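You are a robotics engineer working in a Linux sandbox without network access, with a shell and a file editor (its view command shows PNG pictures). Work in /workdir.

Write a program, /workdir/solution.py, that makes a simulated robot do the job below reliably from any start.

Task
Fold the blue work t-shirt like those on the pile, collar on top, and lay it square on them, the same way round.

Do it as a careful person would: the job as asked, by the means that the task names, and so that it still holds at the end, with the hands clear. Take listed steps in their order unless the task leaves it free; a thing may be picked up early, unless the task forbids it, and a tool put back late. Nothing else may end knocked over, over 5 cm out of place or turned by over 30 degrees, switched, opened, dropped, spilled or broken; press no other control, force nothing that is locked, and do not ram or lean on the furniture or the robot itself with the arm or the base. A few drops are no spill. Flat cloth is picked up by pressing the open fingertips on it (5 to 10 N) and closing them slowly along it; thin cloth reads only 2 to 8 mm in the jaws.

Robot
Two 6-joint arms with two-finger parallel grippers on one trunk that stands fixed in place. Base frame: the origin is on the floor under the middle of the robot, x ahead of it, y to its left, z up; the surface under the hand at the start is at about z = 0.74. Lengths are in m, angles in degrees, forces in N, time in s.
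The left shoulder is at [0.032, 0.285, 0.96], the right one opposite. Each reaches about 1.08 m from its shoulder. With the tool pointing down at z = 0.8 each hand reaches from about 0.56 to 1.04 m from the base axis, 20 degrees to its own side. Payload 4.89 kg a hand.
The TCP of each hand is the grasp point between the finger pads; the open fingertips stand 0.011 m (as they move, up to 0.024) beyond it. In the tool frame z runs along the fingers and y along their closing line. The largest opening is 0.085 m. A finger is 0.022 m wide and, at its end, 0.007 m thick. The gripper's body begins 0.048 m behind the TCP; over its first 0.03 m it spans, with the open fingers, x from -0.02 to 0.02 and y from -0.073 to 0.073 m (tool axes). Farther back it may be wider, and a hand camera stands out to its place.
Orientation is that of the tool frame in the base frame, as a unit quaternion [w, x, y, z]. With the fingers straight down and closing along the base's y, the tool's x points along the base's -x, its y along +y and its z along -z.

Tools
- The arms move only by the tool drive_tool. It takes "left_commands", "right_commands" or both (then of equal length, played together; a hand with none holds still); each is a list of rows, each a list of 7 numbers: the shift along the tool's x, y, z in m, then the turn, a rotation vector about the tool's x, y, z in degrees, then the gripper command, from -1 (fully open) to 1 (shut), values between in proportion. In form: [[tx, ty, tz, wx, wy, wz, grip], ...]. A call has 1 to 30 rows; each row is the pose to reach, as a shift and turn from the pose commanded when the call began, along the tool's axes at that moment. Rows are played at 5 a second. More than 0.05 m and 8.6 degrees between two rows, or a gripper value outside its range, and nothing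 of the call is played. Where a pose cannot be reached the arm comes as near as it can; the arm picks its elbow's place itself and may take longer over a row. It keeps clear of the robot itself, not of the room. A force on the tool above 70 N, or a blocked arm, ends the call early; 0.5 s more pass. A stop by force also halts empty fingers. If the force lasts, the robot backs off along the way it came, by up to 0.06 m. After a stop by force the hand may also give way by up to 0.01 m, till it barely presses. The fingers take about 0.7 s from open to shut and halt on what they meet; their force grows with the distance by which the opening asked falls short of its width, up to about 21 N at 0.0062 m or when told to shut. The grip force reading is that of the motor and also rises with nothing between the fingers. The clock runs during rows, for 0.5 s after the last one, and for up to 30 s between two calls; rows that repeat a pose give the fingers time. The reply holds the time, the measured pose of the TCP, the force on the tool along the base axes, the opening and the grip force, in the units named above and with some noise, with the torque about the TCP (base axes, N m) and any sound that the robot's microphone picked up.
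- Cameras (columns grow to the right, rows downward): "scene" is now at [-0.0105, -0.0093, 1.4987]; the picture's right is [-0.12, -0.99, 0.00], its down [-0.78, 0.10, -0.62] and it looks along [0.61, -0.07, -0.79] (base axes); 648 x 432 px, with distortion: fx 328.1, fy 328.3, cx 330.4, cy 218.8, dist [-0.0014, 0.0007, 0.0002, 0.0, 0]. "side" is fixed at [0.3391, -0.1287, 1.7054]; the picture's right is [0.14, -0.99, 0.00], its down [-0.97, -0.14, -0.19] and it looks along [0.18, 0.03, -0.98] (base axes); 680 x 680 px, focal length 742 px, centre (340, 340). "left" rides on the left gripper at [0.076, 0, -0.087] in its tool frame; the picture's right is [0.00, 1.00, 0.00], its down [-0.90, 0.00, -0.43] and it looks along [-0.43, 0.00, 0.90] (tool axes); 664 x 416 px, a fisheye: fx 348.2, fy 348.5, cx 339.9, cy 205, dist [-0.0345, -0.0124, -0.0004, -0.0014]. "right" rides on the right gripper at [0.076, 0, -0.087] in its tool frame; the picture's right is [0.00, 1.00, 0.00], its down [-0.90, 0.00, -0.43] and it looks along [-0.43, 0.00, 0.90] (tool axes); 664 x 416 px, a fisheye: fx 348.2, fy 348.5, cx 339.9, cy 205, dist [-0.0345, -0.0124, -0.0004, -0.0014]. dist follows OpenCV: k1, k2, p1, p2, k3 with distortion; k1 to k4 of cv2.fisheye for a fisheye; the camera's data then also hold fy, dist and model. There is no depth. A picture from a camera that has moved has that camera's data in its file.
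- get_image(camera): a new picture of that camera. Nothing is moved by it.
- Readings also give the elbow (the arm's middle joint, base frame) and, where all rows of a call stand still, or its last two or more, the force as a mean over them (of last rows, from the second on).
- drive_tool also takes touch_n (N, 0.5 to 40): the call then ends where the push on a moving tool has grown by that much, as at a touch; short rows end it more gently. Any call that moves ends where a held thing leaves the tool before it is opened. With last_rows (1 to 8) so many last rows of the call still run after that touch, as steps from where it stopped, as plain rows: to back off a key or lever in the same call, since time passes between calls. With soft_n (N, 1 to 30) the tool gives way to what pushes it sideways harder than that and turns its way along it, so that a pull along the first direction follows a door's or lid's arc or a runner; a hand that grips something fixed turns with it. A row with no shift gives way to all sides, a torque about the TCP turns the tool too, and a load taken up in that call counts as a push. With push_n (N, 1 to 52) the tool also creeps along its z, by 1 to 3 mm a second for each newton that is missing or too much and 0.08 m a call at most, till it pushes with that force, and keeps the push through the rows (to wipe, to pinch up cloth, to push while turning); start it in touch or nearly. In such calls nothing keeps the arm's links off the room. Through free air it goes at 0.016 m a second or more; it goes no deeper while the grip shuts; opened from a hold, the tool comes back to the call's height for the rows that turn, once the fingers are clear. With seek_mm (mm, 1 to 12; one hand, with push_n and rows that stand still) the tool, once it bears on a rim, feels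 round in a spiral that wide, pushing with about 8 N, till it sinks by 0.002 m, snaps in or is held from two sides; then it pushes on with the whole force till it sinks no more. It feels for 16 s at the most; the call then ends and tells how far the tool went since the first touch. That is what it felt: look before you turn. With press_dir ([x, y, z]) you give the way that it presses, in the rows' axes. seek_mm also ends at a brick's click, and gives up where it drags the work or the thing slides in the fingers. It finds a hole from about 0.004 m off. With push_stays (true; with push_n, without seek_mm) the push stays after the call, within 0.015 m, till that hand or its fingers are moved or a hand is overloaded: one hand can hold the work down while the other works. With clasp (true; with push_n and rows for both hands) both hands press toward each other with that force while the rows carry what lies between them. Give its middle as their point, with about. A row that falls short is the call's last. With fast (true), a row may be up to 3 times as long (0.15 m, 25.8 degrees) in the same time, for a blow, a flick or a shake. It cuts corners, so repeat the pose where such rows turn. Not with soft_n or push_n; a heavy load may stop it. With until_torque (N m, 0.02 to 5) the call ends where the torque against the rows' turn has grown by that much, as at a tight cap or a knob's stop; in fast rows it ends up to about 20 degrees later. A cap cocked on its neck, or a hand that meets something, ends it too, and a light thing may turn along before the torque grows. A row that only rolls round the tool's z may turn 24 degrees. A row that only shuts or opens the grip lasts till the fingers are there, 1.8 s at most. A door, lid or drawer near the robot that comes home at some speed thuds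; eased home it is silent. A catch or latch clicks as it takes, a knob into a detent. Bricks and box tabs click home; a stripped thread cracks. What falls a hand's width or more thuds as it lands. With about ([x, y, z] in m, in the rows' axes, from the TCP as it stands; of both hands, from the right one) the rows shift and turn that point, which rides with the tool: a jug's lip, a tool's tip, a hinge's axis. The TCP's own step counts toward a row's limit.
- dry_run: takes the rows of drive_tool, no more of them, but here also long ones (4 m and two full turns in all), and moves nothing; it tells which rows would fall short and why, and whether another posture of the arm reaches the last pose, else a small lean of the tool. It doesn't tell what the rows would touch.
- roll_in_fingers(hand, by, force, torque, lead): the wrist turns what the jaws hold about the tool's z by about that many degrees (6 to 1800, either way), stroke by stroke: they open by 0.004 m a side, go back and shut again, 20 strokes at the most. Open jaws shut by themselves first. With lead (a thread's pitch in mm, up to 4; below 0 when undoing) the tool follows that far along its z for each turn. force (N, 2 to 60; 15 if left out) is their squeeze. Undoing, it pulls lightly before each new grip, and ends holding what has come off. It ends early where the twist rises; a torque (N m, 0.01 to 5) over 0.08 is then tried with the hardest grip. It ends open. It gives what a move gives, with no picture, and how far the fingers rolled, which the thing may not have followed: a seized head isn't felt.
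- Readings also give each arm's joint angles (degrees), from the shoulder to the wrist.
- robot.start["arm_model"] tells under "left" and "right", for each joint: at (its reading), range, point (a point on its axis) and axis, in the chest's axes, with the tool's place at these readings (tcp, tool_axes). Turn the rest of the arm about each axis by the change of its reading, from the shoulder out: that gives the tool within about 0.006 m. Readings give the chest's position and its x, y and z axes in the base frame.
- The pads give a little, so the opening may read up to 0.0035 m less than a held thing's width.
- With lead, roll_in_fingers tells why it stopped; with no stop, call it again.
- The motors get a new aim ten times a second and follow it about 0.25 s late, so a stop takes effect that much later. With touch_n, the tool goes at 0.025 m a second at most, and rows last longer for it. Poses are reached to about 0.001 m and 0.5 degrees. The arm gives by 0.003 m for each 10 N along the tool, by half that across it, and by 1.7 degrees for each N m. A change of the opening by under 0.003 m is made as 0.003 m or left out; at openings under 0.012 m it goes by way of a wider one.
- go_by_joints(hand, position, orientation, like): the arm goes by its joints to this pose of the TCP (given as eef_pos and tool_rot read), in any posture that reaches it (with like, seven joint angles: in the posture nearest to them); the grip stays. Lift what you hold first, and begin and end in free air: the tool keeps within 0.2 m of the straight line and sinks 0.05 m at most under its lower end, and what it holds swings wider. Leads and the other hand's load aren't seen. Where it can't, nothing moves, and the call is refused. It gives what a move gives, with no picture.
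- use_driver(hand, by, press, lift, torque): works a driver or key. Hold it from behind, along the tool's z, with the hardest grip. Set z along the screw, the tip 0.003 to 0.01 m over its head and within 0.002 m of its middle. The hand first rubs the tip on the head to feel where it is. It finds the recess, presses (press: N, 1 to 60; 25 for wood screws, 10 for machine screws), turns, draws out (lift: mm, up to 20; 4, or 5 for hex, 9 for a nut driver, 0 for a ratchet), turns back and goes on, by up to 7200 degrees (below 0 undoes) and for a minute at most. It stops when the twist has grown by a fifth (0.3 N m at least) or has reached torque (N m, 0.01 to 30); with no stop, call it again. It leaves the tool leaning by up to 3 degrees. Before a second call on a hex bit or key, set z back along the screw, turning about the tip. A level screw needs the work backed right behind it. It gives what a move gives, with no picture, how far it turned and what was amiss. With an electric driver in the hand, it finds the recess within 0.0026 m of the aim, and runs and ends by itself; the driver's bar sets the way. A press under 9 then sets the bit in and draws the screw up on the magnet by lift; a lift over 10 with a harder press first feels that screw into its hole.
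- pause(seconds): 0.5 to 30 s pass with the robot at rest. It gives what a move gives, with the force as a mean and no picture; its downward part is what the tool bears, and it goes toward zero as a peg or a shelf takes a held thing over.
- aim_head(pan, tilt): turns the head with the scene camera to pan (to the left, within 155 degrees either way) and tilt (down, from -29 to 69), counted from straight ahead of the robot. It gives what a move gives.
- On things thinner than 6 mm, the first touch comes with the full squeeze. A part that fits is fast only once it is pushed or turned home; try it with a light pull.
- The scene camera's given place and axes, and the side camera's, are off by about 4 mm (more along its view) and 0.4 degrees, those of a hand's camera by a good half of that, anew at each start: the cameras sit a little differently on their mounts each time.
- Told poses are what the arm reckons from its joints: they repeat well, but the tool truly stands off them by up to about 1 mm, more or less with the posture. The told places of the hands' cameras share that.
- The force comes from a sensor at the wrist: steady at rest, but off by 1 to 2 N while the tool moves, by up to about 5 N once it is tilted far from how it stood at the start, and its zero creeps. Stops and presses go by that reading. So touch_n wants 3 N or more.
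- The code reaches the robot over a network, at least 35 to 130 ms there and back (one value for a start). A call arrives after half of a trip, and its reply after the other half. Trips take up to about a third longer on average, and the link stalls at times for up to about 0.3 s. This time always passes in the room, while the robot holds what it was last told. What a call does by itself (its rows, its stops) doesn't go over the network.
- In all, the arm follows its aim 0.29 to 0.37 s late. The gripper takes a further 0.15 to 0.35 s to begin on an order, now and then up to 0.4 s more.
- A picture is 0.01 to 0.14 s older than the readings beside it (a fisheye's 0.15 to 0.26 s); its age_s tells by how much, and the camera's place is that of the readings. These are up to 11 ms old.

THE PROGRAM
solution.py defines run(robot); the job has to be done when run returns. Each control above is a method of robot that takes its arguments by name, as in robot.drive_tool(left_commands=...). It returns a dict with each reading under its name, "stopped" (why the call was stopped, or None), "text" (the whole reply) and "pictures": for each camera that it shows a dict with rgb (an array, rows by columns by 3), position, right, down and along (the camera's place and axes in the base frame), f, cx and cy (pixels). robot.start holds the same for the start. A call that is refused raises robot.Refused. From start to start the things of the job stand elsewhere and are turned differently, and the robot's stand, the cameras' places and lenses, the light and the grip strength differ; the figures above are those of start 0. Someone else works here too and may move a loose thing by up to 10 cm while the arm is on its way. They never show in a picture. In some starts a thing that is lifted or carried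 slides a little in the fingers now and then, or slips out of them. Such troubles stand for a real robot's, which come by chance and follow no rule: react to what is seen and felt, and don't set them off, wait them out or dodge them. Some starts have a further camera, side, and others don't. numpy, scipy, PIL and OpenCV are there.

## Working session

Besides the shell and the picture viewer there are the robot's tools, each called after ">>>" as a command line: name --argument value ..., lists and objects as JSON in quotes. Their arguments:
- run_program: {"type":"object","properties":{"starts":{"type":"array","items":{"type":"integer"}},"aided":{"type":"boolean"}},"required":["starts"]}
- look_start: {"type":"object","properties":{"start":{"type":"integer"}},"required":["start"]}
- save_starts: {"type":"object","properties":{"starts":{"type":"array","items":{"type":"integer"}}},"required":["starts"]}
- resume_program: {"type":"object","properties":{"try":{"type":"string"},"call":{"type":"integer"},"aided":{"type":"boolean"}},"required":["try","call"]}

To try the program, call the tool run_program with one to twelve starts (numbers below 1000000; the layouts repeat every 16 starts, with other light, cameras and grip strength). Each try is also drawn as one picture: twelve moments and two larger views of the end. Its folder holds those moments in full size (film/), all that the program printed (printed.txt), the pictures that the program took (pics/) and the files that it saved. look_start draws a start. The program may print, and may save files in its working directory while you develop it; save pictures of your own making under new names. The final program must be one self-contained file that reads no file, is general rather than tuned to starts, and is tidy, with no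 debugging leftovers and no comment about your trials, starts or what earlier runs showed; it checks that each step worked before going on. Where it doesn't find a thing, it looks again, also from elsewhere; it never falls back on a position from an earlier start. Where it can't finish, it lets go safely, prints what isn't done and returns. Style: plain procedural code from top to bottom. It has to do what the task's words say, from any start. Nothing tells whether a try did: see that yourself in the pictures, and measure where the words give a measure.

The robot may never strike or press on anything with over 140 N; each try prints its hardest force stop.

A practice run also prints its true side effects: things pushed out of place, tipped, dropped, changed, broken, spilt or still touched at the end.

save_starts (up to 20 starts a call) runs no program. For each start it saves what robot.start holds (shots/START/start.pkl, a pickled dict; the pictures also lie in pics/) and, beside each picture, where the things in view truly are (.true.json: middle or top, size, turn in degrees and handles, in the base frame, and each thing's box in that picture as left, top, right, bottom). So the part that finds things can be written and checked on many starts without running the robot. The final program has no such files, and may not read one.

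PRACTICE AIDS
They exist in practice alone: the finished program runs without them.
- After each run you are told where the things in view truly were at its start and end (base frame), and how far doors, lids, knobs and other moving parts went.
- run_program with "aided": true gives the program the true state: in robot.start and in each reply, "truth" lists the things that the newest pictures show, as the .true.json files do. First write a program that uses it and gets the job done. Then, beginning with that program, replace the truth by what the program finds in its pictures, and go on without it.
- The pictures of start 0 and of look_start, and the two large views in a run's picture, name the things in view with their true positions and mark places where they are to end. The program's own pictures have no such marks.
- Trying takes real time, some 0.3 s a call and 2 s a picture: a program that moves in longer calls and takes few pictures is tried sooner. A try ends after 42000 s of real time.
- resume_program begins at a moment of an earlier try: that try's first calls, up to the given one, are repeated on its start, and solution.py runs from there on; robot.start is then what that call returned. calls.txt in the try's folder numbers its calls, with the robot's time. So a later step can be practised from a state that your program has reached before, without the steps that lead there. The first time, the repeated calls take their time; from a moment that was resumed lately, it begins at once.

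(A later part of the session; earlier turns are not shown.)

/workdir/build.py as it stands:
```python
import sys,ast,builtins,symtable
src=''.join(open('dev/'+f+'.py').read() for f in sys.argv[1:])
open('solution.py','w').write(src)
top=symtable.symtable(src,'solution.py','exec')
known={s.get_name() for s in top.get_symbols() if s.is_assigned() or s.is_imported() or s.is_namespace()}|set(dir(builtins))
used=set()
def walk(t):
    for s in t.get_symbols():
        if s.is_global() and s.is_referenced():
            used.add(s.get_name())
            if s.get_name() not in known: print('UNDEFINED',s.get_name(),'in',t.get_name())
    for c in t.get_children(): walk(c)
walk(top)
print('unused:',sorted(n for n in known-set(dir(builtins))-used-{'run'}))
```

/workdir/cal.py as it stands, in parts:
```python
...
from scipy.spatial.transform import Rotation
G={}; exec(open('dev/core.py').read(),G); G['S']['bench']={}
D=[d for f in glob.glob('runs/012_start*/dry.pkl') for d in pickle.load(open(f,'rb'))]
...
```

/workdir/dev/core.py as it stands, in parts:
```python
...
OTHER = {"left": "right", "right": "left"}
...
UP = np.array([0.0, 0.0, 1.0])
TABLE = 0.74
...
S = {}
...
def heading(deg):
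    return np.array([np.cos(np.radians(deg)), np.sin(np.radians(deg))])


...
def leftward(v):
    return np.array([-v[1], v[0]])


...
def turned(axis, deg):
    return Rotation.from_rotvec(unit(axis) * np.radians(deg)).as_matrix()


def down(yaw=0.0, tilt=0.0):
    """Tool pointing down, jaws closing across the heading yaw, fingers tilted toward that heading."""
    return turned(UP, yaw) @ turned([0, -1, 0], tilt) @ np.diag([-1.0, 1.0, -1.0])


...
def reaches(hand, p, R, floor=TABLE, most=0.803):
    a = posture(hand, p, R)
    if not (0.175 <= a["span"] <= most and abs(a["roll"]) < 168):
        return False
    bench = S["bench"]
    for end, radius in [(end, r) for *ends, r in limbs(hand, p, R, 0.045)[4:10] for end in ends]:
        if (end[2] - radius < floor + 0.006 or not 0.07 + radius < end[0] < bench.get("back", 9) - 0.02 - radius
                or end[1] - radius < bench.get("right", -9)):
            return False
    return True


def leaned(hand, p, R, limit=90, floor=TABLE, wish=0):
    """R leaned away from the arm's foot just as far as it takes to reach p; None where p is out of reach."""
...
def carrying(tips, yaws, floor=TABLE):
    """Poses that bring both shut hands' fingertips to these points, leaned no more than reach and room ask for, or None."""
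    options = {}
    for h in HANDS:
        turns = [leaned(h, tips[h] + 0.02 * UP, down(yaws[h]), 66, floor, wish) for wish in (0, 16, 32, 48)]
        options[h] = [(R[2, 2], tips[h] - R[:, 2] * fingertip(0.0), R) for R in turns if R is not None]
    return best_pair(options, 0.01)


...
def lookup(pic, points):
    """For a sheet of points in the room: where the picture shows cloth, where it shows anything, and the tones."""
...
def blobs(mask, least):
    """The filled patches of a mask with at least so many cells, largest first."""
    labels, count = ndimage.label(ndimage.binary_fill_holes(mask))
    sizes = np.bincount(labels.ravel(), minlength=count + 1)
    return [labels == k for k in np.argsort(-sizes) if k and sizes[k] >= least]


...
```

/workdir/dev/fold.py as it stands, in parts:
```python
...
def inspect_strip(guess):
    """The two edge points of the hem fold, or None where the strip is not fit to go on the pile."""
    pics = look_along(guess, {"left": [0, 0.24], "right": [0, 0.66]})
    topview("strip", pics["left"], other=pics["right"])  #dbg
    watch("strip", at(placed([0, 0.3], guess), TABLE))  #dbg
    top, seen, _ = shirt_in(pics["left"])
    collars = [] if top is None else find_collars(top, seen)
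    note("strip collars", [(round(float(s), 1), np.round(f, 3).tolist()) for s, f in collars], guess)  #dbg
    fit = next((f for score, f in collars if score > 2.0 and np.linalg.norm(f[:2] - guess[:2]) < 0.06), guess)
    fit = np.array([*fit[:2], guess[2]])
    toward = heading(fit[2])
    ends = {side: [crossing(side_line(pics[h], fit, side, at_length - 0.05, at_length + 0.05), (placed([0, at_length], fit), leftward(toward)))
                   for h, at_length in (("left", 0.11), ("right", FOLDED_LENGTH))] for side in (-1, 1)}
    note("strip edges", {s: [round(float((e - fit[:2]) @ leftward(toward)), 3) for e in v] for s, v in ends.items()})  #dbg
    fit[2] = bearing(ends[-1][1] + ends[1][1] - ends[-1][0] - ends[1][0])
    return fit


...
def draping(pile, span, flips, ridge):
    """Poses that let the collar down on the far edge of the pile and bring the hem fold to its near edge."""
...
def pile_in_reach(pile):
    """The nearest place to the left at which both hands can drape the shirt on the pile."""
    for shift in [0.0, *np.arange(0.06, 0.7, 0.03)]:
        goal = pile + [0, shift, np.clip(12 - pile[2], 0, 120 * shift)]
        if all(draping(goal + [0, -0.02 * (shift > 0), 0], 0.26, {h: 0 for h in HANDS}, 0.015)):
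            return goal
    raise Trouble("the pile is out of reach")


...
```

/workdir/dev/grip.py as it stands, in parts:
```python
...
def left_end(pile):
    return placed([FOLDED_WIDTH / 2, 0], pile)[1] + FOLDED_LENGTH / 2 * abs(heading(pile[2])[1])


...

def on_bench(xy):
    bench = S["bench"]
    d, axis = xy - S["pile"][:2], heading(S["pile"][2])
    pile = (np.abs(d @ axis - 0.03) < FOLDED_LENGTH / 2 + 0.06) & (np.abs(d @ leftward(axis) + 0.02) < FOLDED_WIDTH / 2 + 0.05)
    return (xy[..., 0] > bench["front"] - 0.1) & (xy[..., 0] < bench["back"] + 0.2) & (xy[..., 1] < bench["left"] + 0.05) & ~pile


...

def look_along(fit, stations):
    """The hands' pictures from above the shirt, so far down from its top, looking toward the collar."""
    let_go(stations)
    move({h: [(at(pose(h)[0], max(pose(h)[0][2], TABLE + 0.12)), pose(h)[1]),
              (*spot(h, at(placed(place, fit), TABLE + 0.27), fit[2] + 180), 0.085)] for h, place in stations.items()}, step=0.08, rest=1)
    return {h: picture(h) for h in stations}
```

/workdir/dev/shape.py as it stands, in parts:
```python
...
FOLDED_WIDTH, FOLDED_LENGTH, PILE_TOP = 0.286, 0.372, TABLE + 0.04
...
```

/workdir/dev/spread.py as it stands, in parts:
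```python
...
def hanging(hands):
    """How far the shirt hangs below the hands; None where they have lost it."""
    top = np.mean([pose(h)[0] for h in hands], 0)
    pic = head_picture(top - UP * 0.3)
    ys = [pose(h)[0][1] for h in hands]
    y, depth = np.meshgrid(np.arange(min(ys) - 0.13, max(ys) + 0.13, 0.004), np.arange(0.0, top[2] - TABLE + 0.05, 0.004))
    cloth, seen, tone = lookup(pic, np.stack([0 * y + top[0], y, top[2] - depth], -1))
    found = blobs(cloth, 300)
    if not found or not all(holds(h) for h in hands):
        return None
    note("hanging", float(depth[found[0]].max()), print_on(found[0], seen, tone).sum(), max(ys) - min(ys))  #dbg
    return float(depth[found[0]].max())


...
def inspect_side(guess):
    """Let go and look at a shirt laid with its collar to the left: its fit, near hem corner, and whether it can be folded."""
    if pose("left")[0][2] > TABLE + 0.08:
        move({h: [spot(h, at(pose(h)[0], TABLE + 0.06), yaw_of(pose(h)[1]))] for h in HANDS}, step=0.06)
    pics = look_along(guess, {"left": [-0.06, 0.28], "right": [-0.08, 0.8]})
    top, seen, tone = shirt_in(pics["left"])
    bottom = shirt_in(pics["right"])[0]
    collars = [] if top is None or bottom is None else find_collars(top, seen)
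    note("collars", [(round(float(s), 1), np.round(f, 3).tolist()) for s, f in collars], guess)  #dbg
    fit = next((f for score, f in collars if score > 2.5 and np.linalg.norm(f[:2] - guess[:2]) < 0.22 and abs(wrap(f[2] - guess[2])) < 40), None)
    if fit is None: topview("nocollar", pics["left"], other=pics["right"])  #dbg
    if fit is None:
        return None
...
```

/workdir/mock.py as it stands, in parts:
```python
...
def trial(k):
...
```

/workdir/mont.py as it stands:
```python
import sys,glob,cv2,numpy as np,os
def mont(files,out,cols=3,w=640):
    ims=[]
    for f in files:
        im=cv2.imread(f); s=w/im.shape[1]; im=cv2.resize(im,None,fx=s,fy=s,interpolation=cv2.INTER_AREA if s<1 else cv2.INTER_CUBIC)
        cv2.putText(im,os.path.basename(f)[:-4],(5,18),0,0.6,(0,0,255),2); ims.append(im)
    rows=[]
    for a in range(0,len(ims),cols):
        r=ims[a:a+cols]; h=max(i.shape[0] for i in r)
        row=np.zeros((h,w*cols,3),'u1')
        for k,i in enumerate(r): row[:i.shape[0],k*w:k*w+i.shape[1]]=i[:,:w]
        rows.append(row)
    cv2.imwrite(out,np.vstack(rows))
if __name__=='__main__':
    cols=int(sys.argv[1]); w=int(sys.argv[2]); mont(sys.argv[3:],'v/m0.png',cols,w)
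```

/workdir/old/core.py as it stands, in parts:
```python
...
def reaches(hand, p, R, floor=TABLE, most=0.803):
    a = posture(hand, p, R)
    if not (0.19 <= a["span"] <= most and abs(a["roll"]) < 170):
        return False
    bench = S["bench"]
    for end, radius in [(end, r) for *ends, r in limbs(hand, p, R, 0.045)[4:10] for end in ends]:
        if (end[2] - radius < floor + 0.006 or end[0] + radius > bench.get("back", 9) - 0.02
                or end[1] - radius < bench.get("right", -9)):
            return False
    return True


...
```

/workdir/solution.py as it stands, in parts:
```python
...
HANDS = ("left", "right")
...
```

```bash
cd /workdir && python3 - <<'E'
def sub(path,a,b,n=1):
    s=open(path).read(); assert s.count(a)>=1,(path,a); open(path,'w').write(s.replace(a,b,n))
sub('dev/fold.py','{"left": [0, 0.24], "right": [0, 0.66]}','{"left": [0, 0.34], "right": [0, 0.68]}')
sub('dev/spread.py','''    cloth, seen, tone = lookup(pic, np.stack([0 * y + top[0], y, top[2] - depth], -1))
    found = blobs(cloth, 300)
''','''    sheet = np.stack([0 * y + top[0], y, top[2] - depth], -1)
    cloth, seen, tone = lookup(pic, sheet)
    sight = sheet - pic["position"]
    behind = pic["position"] + sight * (TABLE - pic["position"][2]) / np.minimum(sight[..., 2:], -0.01)
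    found = blobs(cloth & ~on_pile(behind[..., :2]), 300)
''')
sub('dev/grip.py','''def on_bench(xy):
    bench = S["bench"]
    d, axis = xy - S["pile"][:2], heading(S["pile"][2])
    pile = (np.abs(d @ axis - 0.03) < FOLDED_LENGTH / 2 + 0.06) & (np.abs(d @ leftward(axis) + 0.02) < FOLDED_WIDTH / 2 + 0.05)
    return (xy[..., 0] > bench["front"] - 0.1) & (xy[..., 0] < bench["back"] + 0.2) & (xy[..., 1] < bench["left"] + 0.05) & ~pile
''','''def on_pile(xy):
    """The places on the bench that the pile covers or hides from the head."""
    d, axis = xy - S["pile"][:2], heading(S["pile"][2])
    return (np.abs(d @ axis - 0.03) < FOLDED_LENGTH / 2 + 0.06) & (np.abs(d @ leftward(axis) + 0.02) < FOLDED_WIDTH / 2 + 0.05)


def on_bench(xy):
    bench = S["bench"]
    return (xy[..., 0] > bench["front"] - 0.1) & (xy[..., 0] < bench["back"] + 0.2) & (xy[..., 1] < bench["left"] + 0.05) & ~on_pile(xy)
''')
E
python3 build.py core shape survey grip spread fold && (python3 mock.py 0 1 2 3 4 5 6 7 > /tmp/ma.txt 2>&1 & python3 mock.py 8 9 10 11 12 13 14 15 > /tmp/mb.txt 2>&1; wait); cat /tmp/ma.txt | cut -c1-170 | awk '{k=$1 $2 $NF; if ($1=="!!") {c[k]++; if (c[k]>2) next} else delete c; print}' | head -150
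```

```text
unused: ['clearance']
== layout 0 [ 0.542 -0.512  1.   ] {'left': 0.74, 'front': 0.26, 'back': 1.05}
  laid [0.75  0.417 0.85 ] [ 0.75 -0.33  0.85] False t 39
  laid [0.75  0.333 0.946] [ 0.75  -0.33   0.946] False t 57
  laid [0.93  0.335 0.775] [ 0.93  -0.26   0.775] True t 76
  laid [0.93  0.376 0.775] [ 0.93  -0.26   0.775] True t 97
  carried [0.493 0.456 1.305] [ 0.485 -0.144  1.307] lean [26, 8] t 110
  carried [0.782 0.455 0.977] [ 0.782 -0.146  0.977] lean [0, 0] t 114
  carried [0.421 0.447 0.776] [ 0.421 -0.138  0.776] lean [0, 0] t 120
an edge of the cloth is not in sight
  end t 127 calls 54
== layout 1 [ 0.465 -0.241 19.   ] {'left': 0.93, 'front': 0.2, 'back': 0.99, 'right': -0.78}
  laid [0.75  0.742 0.85 ] [ 0.75  -0.005  0.85 ] False t 38
  laid [0.75  0.657 0.95 ] [ 0.75  -0.005  0.95 ] False t 56
  laid [0.894 0.661 0.796] [0.894 0.065 0.796] True t 76
  laid [0.894 0.701 0.796] [0.894 0.065 0.796] True t 96
  carried [0.485 0.752 1.307] [0.48  0.127 1.307] lean [8, 6] t 109
  carried [0.782 0.75  0.977] [0.779 0.127 0.977] lean [0, 8] t 113
  carried [0.422 0.732 0.776] [0.422 0.147 0.776] lean [0, 0] t 118
an edge of the cloth is not in sight
  end t 125 calls 54
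== layout 2 [ 0.532 -0.461  3.   ] {'left': 0.84, 'front': 0.25, 'back': 1.04}
  laid [0.75  0.474 0.85 ] [ 0.75  -0.273  0.85 ] False t 37
  laid [0.75  0.389 0.95 ] [ 0.75  -0.273  0.95 ] False t 55
  laid [0.93  0.393 0.775] [ 0.93  -0.203  0.775] True t 74
  laid [0.93  0.432 0.775] [ 0.93  -0.203  0.775] True t 95
  carried [0.493 0.461 1.305] [ 0.486 -0.149  1.307] lean [26, 10] t 108
  carried [0.782 0.46  0.977] [ 0.782 -0.151  0.977] lean [0, 0] t 112
  carried [0.418 0.445 0.776] [ 0.422 -0.139  0.776] lean [0, 0] t 118
an edge of the cloth is not in sight
  end t 126 calls 54
== layout 3 [ 0.775 -0.39  -2.   ] {'left': 0.94, 'front': 0.55, 'back': 1.35}
  laid [0.929 0.544 0.85 ] [ 0.929 -0.203  0.85 ] False t 37
  laid [0.929 0.459 0.95 ] [ 0.929 -0.203  0.95 ] False t 55
  laid [1.069 0.461 0.78 ] [ 1.069 -0.133  0.78 ] True t 74
  laid [1.069 0.506 0.78 ] [ 1.069 -0.133  0.78 ] True t 95
  carried [0.651 0.57  1.307] [ 0.648 -0.032  1.307] lean [0, 8] t 109
  carried [0.948 0.569 0.977] [ 0.942 -0.034  0.975] lean [8, 24] t 113
  carried [0.586 0.562 0.776] [ 0.586 -0.022  0.776] lean [0, 0] t 118
an edge of the cloth is not in sight
  end t 126 calls 54
== layout 4 [ 0.81 -0.41 15.  ] {'left': 0.89, 'front': 0.49, 'back': 1.27}
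  laid [0.866 0.562 0.85 ] [ 0.866 -0.185  0.85 ] False t 37
  laid [0.866 0.478 0.95 ] [ 0.866 -0.185  0.95 ] False t 53
  laid [1.026 0.479 0.775] [ 1.026 -0.115  0.775] True t 73
  laid [1.026 0.522 0.775] [ 1.026 -0.115  0.775] True t 94
  carried [0.588 0.619 1.307] [0.586 0.018 1.307] lean [0, 6] t 108
  carried [0.888 0.619 0.977] [0.882 0.016 0.976] lean [0, 16] t 112
  carried [0.528 0.611 0.776] [0.528 0.027 0.776] lean [0, 0] t 117
an edge of the cloth is not in sight
  end t 124 calls 54
== layout 5 [ 0.538 -0.479 -5.   ] {'left': 0.78, 'front': 0.21, 'back': 0.99}
  laid [0.75  0.462 0.85 ] [ 0.75  -0.284  0.85 ] False t 39
  laid [0.75  0.378 0.95 ] [ 0.75  -0.284  0.95 ] False t 57
  laid [0.897 0.382 0.789] [ 0.897 -0.214  0.789] True t 76
  laid [0.897 0.421 0.789] [ 0.897 -0.214  0.789] True t 96
  carried [0.493 0.465 1.31 ] [ 0.486 -0.154  1.312] lean [26, 10] t 109
  carried [0.782 0.464 0.982] [ 0.782 -0.156  0.982] lean [0, 0] t 114
  carried [0.421 0.446 0.776] [ 0.421 -0.138  0.776] lean [0, 0] t 119
an edge of the cloth is not in sight
  end t 126 calls 54
== layout 6 [  0.538  -0.295 -13.   ] {'left': 0.8, 'front': 0.26, 'back': 1.04}
  laid [0.75  0.672 0.85 ] [ 0.75  -0.075  0.85 ] False t 38
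  laid [0.75  0.587 0.95 ] [ 0.75  -0.075  0.95 ] False t 57
  laid [0.93  0.589 0.775] [ 0.93  -0.005  0.775] True t 77
  laid [0.93  0.627 0.775] [ 0.93  -0.005  0.775] True t 97
  carried [0.49  0.598 1.311] [ 0.482 -0.016  1.312] lean [20, 0] t 110
  carried [0.782 0.595 0.982] [ 0.782 -0.016  0.982] lean [0, 0] t 114
  carried [0.418 0.58  0.776] [ 0.425 -0.005  0.776] lean [0, 0] t 119
an edge of the cloth is not in sight
  end t 127 calls 54
== layout 7 [  0.562  -0.878 -17.   ] {'left': 0.4, 'front': 0.31, 'back': 1.1}
  laid [0.75  0.297 0.85 ] [ 0.75 -0.45  0.85] False t 37
  laid [0.75  0.297 0.95 ] [ 0.75  -0.365  0.95 ] False t 55
  laid [0.926 0.227 0.775] [ 0.926 -0.369  0.775] True t 74
  laid [0.926 0.227 0.775] [ 0.926 -0.41   0.775] True t 94
  carried [0.493 0.422 1.31 ] [ 0.487 -0.197  1.312] lean [26, 14] t 108
  carried [0.782 0.422 0.982] [ 0.782 -0.2    0.982] lean [0, 0] t 112
  carried [0.422 0.404 0.776] [ 0.421 -0.181  0.776] lean [0, 0] t 117
an edge of the cloth is not in sight
  end t 125 calls 53
```

```bash
cd /workdir && python3 - <<'E'
def sub(path,a,b,n=1):
    s=open(path).read(); assert s.count(a)>=1,(path,a); open(path,'w').write(s.replace(a,b,n))
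sub('dev/core.py','''        if (end[2] - radius < floor + 0.006 or not 0.07 + radius < end[0] < bench.get("back", 9) - 0.02 - radius
                or end[1] - radius < bench.get("right", -9)):''','''        if (end[2] - radius < floor + 0.006 or end[0] + radius > bench.get("back", 9) - 0.02
                or end[1] - radius < bench.get("right", -9) or np.hypot(end[0], end[1]) - radius < 0.08):''')
E
python3 build.py core shape survey grip spread fold && python3 mock.py 7 | tail -8; grep -v "^t=" /tmp/mock7/log.txt | grep -v "pic\|truth" | tail -12; python3 mont.py 3 600 /tmp/mock7/d*.png
```

```text
unused: ['clearance']
  laid [0.75  0.297 0.95 ] [ 0.75  -0.365  0.95 ] False t 63
  laid [0.926 0.227 0.775] [ 0.926 -0.369  0.775] True t 82
  laid [0.926 0.227 0.775] [ 0.926 -0.41   0.775] True t 102
  carried [0.482 0.423 1.312] [ 0.482 -0.199  1.312] lean [0, 0] t 115
  carried [0.782 0.423 0.982] [ 0.782 -0.199  0.982] lean [0, 0] t 120
  carried [0.421 0.405 0.776] [ 0.421 -0.181  0.776] lean [0, 0] t 125
an edge of the cloth is not in sight
  end t 133 calls 55
collars [(7.5, [0.703, 0.256, -82.74])] [0.695, 0.259, -90.0]
side [0.703, 0.256, -82.74] [0.703, 0.256, -82.407] faults [-0.001, 0.003, 0.001] sleeve True face False
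target left [0.513, 0.174] [0.524, -0.852] 0 -> [0.517, 0.167] [0.524, -0.852]
target right [0.573, -0.401] [0.607, 0.794] 0.045 -> [0.584, -0.387] [0.597, 0.802]
hanging 0.556 249 0.637
collars [(8.7, [0.694, 0.211, -94.773])] [0.695, 0.238, -90.0]
side [0.694, 0.211, -94.773] [0.694, 0.211, -91.779] faults [-0.009, 0.002, 0.007] sleeve True face True
target left [0.551, 0.185] [-0.031, -1.0] 0 -> [0.55, 0.179] [-0.031, -1.0]
target right [0.532, -0.424] [0.031, 1.0] 0 -> [0.532, -0.402] [0.031, 1.0]
turn [0.616, 0.112] -90.0 end [0.407, 0.112] planned [0.41, 0.112]
strip collars [(10.6, [0.544, 0.442, -90.452])] [0.55, 0.447, -90.0]
TROUBLE an edge of the cloth is not in sight
```

View /workdir/v/m0.png

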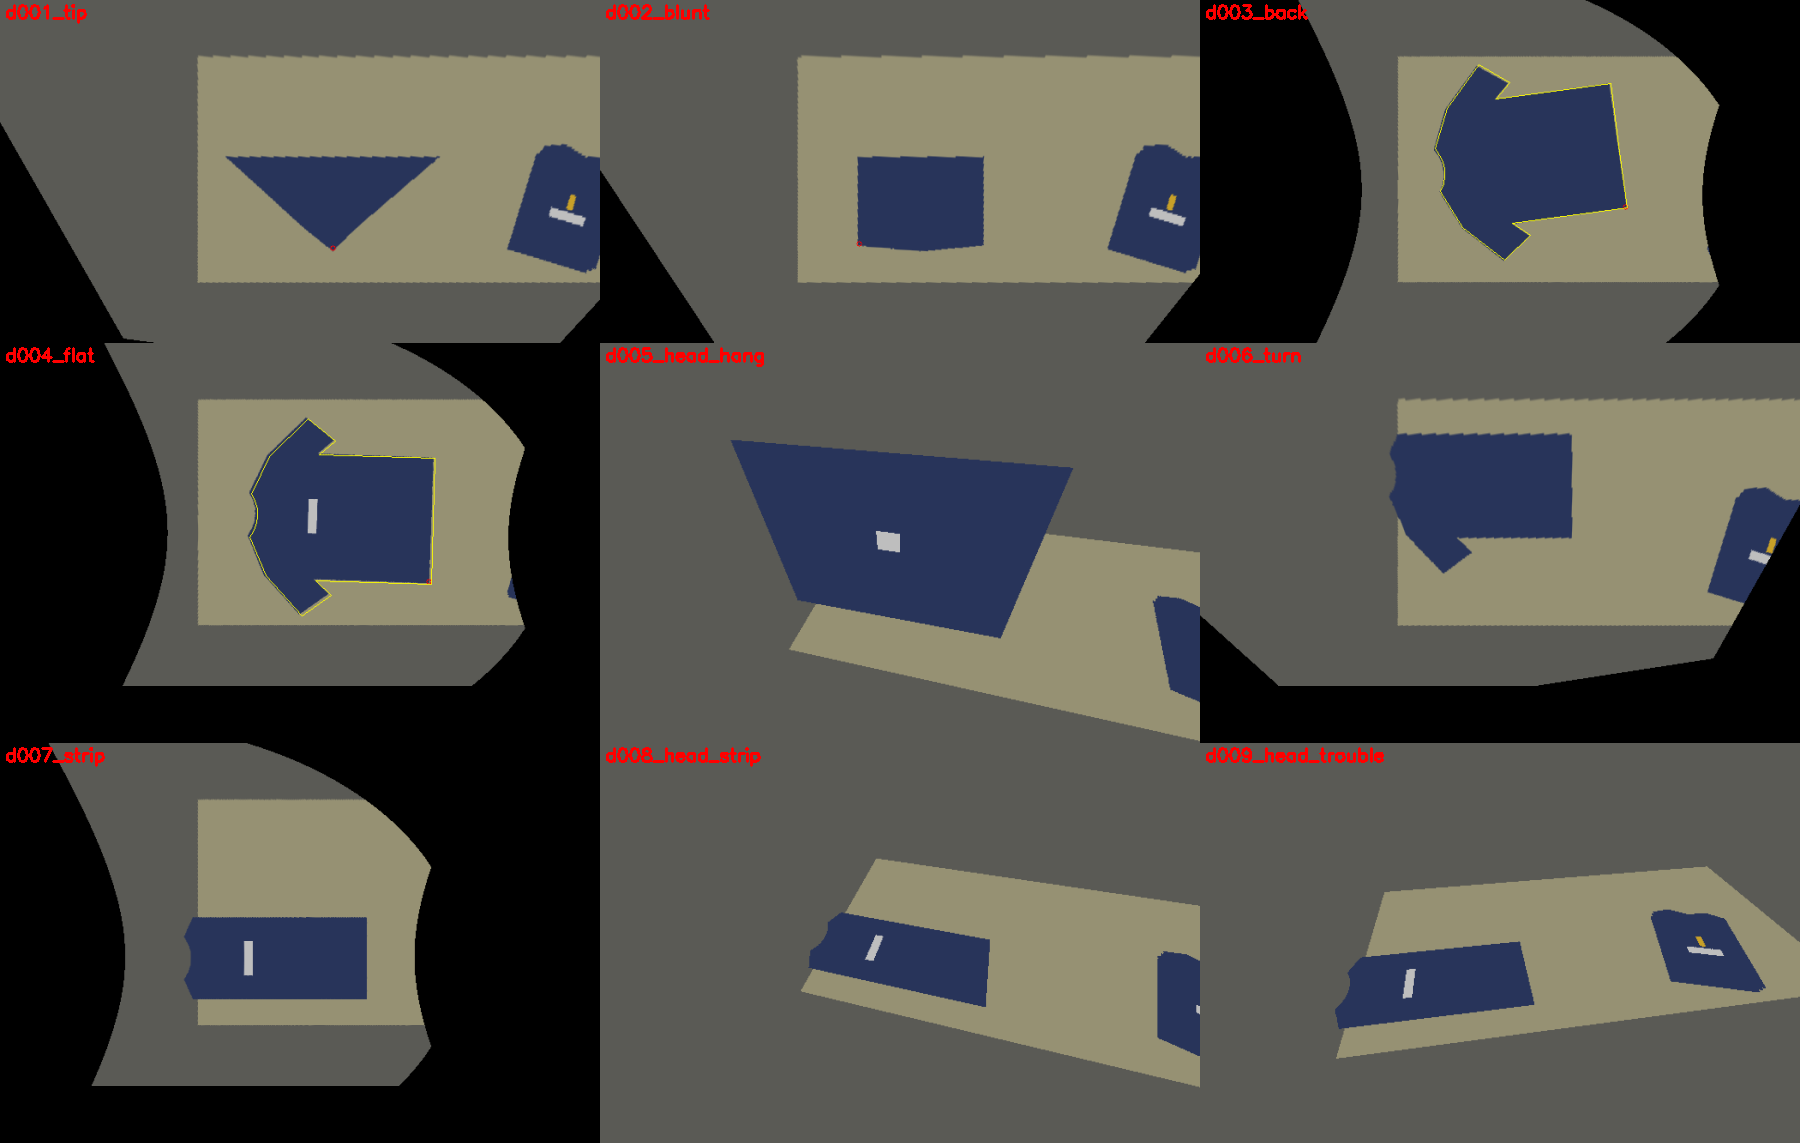

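```bash
cd /workdir && python3 - <<'E'
def sub(path,a,b,n=1):
    s=open(path).read(); assert s.count(a)>=1,(path,a); open(path,'w').write(s.replace(a,b,n))
sub('dev/grip.py','def look_along(fit, stations):','def look_along(fit, stations, width):')
sub('dev/grip.py','fit[2] + 180), 0.085)]','fit[2] + 180), width)]')
sub('dev/spread.py','"right": [-0.08, 0.8]})','"right": [-0.08, 0.8]}, 0.085)')
sub('dev/fold.py','{"left": [0, 0.34], "right": [0, 0.68]}','{"left": [0, 0.3], "right": [0, 0.64]}, 0.022')
E
python3 build.py core shape survey grip spread fold; cat > geo5.py <<'E'
import numpy as np,time
G={}; exec(open('solution.py').read(),G); G['S'].update(bench={},lead=0.01,pull=0.01)
globals().update({k:v for k,v in G.items() if not k.startswith('__')})
PILES={0:(0.542,-0.512,-89),1:(0.465,-0.241,-71),2:(0.532,-0.461,-87),3:(0.775,-0.39,-92),4:(0.81,-0.41,-75),5:(0.538,-0.479,-95),6:(0.538,-0.295,-103),7:(0.562,-0.878,-107),8:(0.42,-0.468,-83),9:(0.607,-0.564,-104),10:(0.64,-0.262,-100),11:(0.626,-0.464,-73),12:(0.745,-0.48,-82),13:(0.592,-0.432,-77),14:(0.727,-0.581,-73),15:(0.574,-0.375,-77)}
def show(p):
    return [None if w is None else tuple(round(np.degrees(np.arccos(-w[h][1][2,2].clip(-1,1)))) for h in HANDS) for w in draping(p,0.26,{h:0 for h in HANDS},0.015)]
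for k,p in PILES.items():
    pile=np.array(p)+[0,0,90]; t=time.time(); goal=pile_in_reach(pile)
    print(k,show(pile),(goal-pile).round(2),round(left_end(goal),2),show(goal) if goal[1]>pile[1] else '',round(time.time()-t,1))
E
python3 geo5.py
```

```text
unused: ['clearance']
0 [None, (62, 0), (28, 0), (6, 0), (0, 0), None] [ 0.    0.09 10.8 ] -0.24 [(34, 0), (30, 0), (6, 0), (0, 0), (0, 0), (48, 0)] 0.2
1 [(0, 0), (0, 0), (0, 0), (0, 0), (0, 0), (0, 0)] [0. 0. 0.] -0.05  0.1
2 [(48, 0), (42, 0), (16, 0), (0, 0), (0, 0), (48, 0)] [0. 0. 0.] -0.31  0.1
3 [None, None, (48, 0), (18, 0), (0, 0), (0, 0)] [ 0.    0.12 14.  ] -0.09 [(58, 34), (52, 30), (18, 0), (0, 0), (0, 0), (0, 0)] 0.3
4 [None, None, (48, 4), (24, 0), (10, 0), (6, 0)] [0.   0.18 0.  ] -0.04 [(58, 46), (52, 40), (18, 4), (0, 0), (0, 0), (0, 0)] 0.4
5 [None, (60, 0), (24, 0), (0, 0), (0, 0), (0, 0)] [0.   0.06 7.2 ] -0.27 [(42, 0), (38, 0), (10, 0), (0, 0), (0, 0), (0, 0)] 0.2
6 [(36, 0), (30, 0), (0, 0), (0, 0), (0, 0), (0, 0)] [0. 0. 0.] -0.11  0.1
7 [None, None, None, None, None, None] [ 0.    0.45 29.  ] -0.25 [(38, 0), (34, 0), (10, 0), (0, 0), (0, 0), (0, 0)] 1.2
8 [(30, 0), (24, 0), (2, 0), (0, 0), None, None] [0.   0.12 5.  ] -0.17 [(8, 0), (4, 0), (0, 0), (0, 0), (48, 0), (48, 8)] 0.2
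9 [None, None, None, (28, 0), (10, 0), (4, 0)] [ 0.    0.15 18.  ] -0.26 [(52, 2), (46, 0), (18, 0), (0, 0), (0, 0), (0, 0)] 0.3
10 [(48, 0), (42, 0), (8, 0), (0, 0), (0, 0), (0, 0)] [0. 0. 0.] -0.09  0.1
11 [(50, 10), (46, 4), (22, 0), (6, 0), (0, 0), (0, 0)] [0. 0. 0.] -0.27  0.1
12 [None, None, (56, 0), (26, 0), (12, 0), (8, 0)] [0.   0.15 4.  ] -0.15 [(60, 28), (54, 24), (22, 0), (0, 0), (0, 0), (0, 0)] 0.3
13 [(42, 2), (38, 0), (14, 0), (0, 0), (0, 0), (0, 0)] [0. 0. 0.] -0.25  0.1
14 [None, None, None, (52, 0), (38, 0), (38, 0)] [0.   0.21 0.  ] -0.18 [(56, 26), (50, 22), (22, 0), (4, 0), (0, 0), (0, 0)] 0.5
15 [(30, 0), (26, 0), (2, 0), (0, 0), (0, 0), (0, 0)] [0. 0. 0.] -0.19  0.0
```

```bash
cd /workdir && python3 - <<'E'
def sub(path,a,b,n=1):
    s=open(path).read(); assert s.count(a)>=1,(path,a); open(path,'w').write(s.replace(a,b,n))
sub('dev/core.py','''        turns = [leaned(h, tips[h] + 0.02 * UP, down(yaws[h]), 66, floor, wish) for wish in (0, 16, 32, 48)]
''','''        inward = np.cross(tips[OTHER[h]] - tips[h], UP)
        turns = [leaned(h, tips[h] + 0.015 * UP, turned(inward, tilt) @ down(yaws[h]), 80 - tilt, floor) for tilt in (0, 15, 30, 45)]
''')
sub('dev/fold.py','''        goal = pile + [0, shift, np.clip(12 - pile[2], 0, 120 * shift)]
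        if all(draping(goal + [0, -0.02 * (shift > 0), 0], 0.26, {h: 0 for h in HANDS}, 0.015)):
            return goal
''','''        for turn in sorted({0.0, *np.clip([5 - pile[2], 22 - pile[2]], 0, 120 * shift)}):
            if all(draping(pile + [0, max(shift - 0.02, 0), turn], 0.26, {h: 0 for h in HANDS}, 0.015)):
                return pile + [0, shift, turn]
''')
sub('dev/fold.py','np.arange(0.06, 0.7, 0.03)','np.arange(0.04, 0.7, 0.03)')
E
python3 build.py core shape survey grip spread fold; python3 geo5.py
```

```text
unused: ['clearance']
0 [(68, 0), (60, 0), (26, 0), (6, 0), (0, 0), (30, 0)] [0. 0. 0.] -0.37  0.1
1 [(0, 0), (0, 0), (0, 0), (0, 0), (0, 0), (0, 0)] [0. 0. 0.] -0.05  0.0
2 [(48, 0), (42, 0), (16, 0), (0, 0), (0, 0), (15, 0)] [0. 0. 0.] -0.31  0.1
3 [None, None, (48, 0), (16, 0), (0, 0), (0, 0)] [ 0.   0.1 12. ] -0.12 [(66, 34), (58, 28), (22, 0), (0, 0), (0, 0), (0, 0)] 0.7
4 [None, None, (48, 4), (22, 0), (10, 0), (6, 0)] [0.  0.1 7. ] -0.11 [(62, 46), (54, 40), (24, 4), (6, 0), (0, 0), (0, 0)] 0.6
5 [(66, 0), (58, 0), (24, 0), (0, 0), (0, 0), (0, 0)] [0. 0. 0.] -0.32  0.1
6 [(36, 0), (30, 0), (0, 0), (0, 0), (0, 0), (0, 0)] [0. 0. 0.] -0.11  0.1
7 [None, None, None, None, None, None] [ 0.    0.37 22.  ] -0.35 [(64, 0), (58, 0), (26, 0), (8, 0), (0, 0), (30, 0)] 2.6
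8 [(28, 0), (24, 0), (2, 0), (0, 0), None, None] [0.   0.07 0.  ] -0.23 [(18, 0), (14, 0), (0, 0), (0, 0), (45, 15), (45, 15)] 0.2
9 [None, None, None, (28, 0), (8, 0), (4, 0)] [ 0.    0.13 15.6 ] -0.29 [(60, 2), (54, 0), (22, 0), (0, 0), (0, 0), (0, 0)] 0.5
10 [(46, 0), (42, 0), (8, 0), (0, 0), (0, 0), (0, 0)] [0. 0. 0.] -0.09  0.1
11 [(50, 8), (46, 4), (22, 0), (6, 0), (0, 0), (0, 0)] [0. 0. 0.] -0.27  0.1
12 [None, None, (54, 0), (26, 0), (12, 0), (8, 0)] [ 0.   0.1 12. ] -0.18 [(58, 30), (52, 26), (24, 0), (6, 0), (0, 0), (0, 0)] 0.6
13 [(42, 0), (38, 0), (14, 0), (0, 0), (0, 0), (0, 0)] [0. 0. 0.] -0.25  0.1
14 [None, None, None, (52, 0), (38, 0), (38, 0)] [0.   0.16 5.  ] -0.22 [(59, 28), (54, 22), (28, 0), (12, 0), (2, 0), (2, 0)] 0.9
15 [(30, 0), (26, 0), (2, 0), (0, 0), (0, 0), (0, 0)] [0. 0. 0.] -0.19  0.1
```

```bash
cd /workdir && cat > allmock.sh <<'E'
(python3 mock.py 0 1 2 3 4 5 6 7 > /tmp/ma.txt 2>&1 & python3 mock.py 8 9 10 11 12 13 14 15 > /tmp/mb.txt 2>&1; wait); cat /tmp/ma.txt /tmp/mb.txt | cut -c1-170 | grep -v "${1:-zzzz}" | awk '{k=$1 $2 $NF; if ($1=="!!") {c[k]++; if (c[k]>2) next} else delete c; print}'
E
bash allmock.sh "laid\|carried"
```

```text
== layout 0 [ 0.542 -0.512  1.   ] {'left': 0.74, 'front': 0.26, 'back': 1.05}
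an edge of the cloth is not in sight
  end t 126 calls 54
== layout 1 [ 0.465 -0.241 19.   ] {'left': 0.93, 'front': 0.2, 'back': 0.99, 'right': -0.78}
an edge of the cloth is not in sight
  end t 122 calls 54
== layout 2 [ 0.532 -0.461  3.   ] {'left': 0.84, 'front': 0.25, 'back': 1.04}
an edge of the cloth is not in sight
  end t 124 calls 54
== layout 3 [ 0.775 -0.39  -2.   ] {'left': 0.94, 'front': 0.55, 'back': 1.35}
an edge of the cloth is not in sight
  end t 127 calls 54
== layout 4 [ 0.81 -0.41 15.  ] {'left': 0.89, 'front': 0.49, 'back': 1.27}
an edge of the cloth is not in sight
  end t 126 calls 54
== layout 5 [ 0.538 -0.479 -5.   ] {'left': 0.78, 'front': 0.21, 'back': 0.99}
an edge of the cloth is not in sight
  end t 125 calls 54
== layout 6 [  0.538  -0.295 -13.   ] {'left': 0.8, 'front': 0.26, 'back': 1.04}
an edge of the cloth is not in sight
  end t 123 calls 54
== layout 7 [  0.562  -0.878 -17.   ] {'left': 0.4, 'front': 0.31, 'back': 1.1}
an edge of the cloth is not in sight
  end t 133 calls 55
== layout 8 [ 0.42  -0.468  7.   ] {'left': 0.8, 'front': 0.21, 'back': 0.99, 'right': -0.9}
an edge of the cloth is not in sight
  end t 125 calls 54
== layout 9 [  0.607  -0.564 -14.   ] {'left': 0.74, 'front': 0.35, 'back': 1.16}
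an edge of the cloth is not in sight
  end t 126 calls 54
== layout 10 [  0.64   -0.262 -10.   ] {'left': 0.94, 'front': 0.3, 'back': 1.09}
an edge of the cloth is not in sight
  end t 124 calls 54
== layout 11 [ 0.626 -0.464 17.   ] {'left': 0.83, 'front': 0.31, 'back': 1.11}
an edge of the cloth is not in sight
  end t 125 calls 54
== layout 12 [ 0.745 -0.48   8.   ] {'left': 0.79, 'front': 0.4, 'back': 1.19}
an edge of the cloth is not in sight
  end t 124 calls 54
== layout 13 [ 0.592 -0.432 13.   ] {'left': 0.8, 'front': 0.25, 'back': 1.04, 'right': -0.91}
an edge of the cloth is not in sight
  end t 127 calls 54
== layout 14 [ 0.727 -0.581 17.   ] {'left': 0.69, 'front': 0.4, 'back': 1.2}
an edge of the cloth is not in sight
  end t 124 calls 54
== layout 15 [ 0.574 -0.375 13.   ] {'left': 0.8, 'front': 0.25, 'back': 1.04}
an edge of the cloth is not in sight
  end t 127 calls 54
```

```bash
cd /workdir && cat > /tmp/dbg.py <<'E'
import sys; sys.argv=['x']; exec(open('/workdir/mock.py').read())
f=G['edge_scan']; n=[0]
def g(pic,starts,way,*a,**k):
    r=f(pic,starts,way,*a,**k)
    if len(r)<4:
        im=pic['rgb'][...,::-1].copy(); im[pic['arms']>0]//=2
        u,v,ok=G['project'](pic,G['level'](np.concatenate([starts,starts+0.1*way]),0.744))
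        for a,b in zip(u,v): cv2.circle(im,(int(a),int(b)),2,(0,0,255))
        cv2.imwrite('/workdir/v/m1.png',im); print('few',len(r),starts[0],way,pic['position'])
    return r
G['edge_scan']=g; trial(0)
E
python3 /tmp/dbg.py | tail -4
```

```text
  carried [0.421 0.447 0.776] [ 0.422 -0.138  0.776] lean [0, 0] t 119
few 0 [0.4655     0.16688756] [-1.000000e+00 -6.123234e-17] [ 0.5455     -0.22711244  1.097     ]
an edge of the cloth is not in sight
  end t 126 calls 54
```

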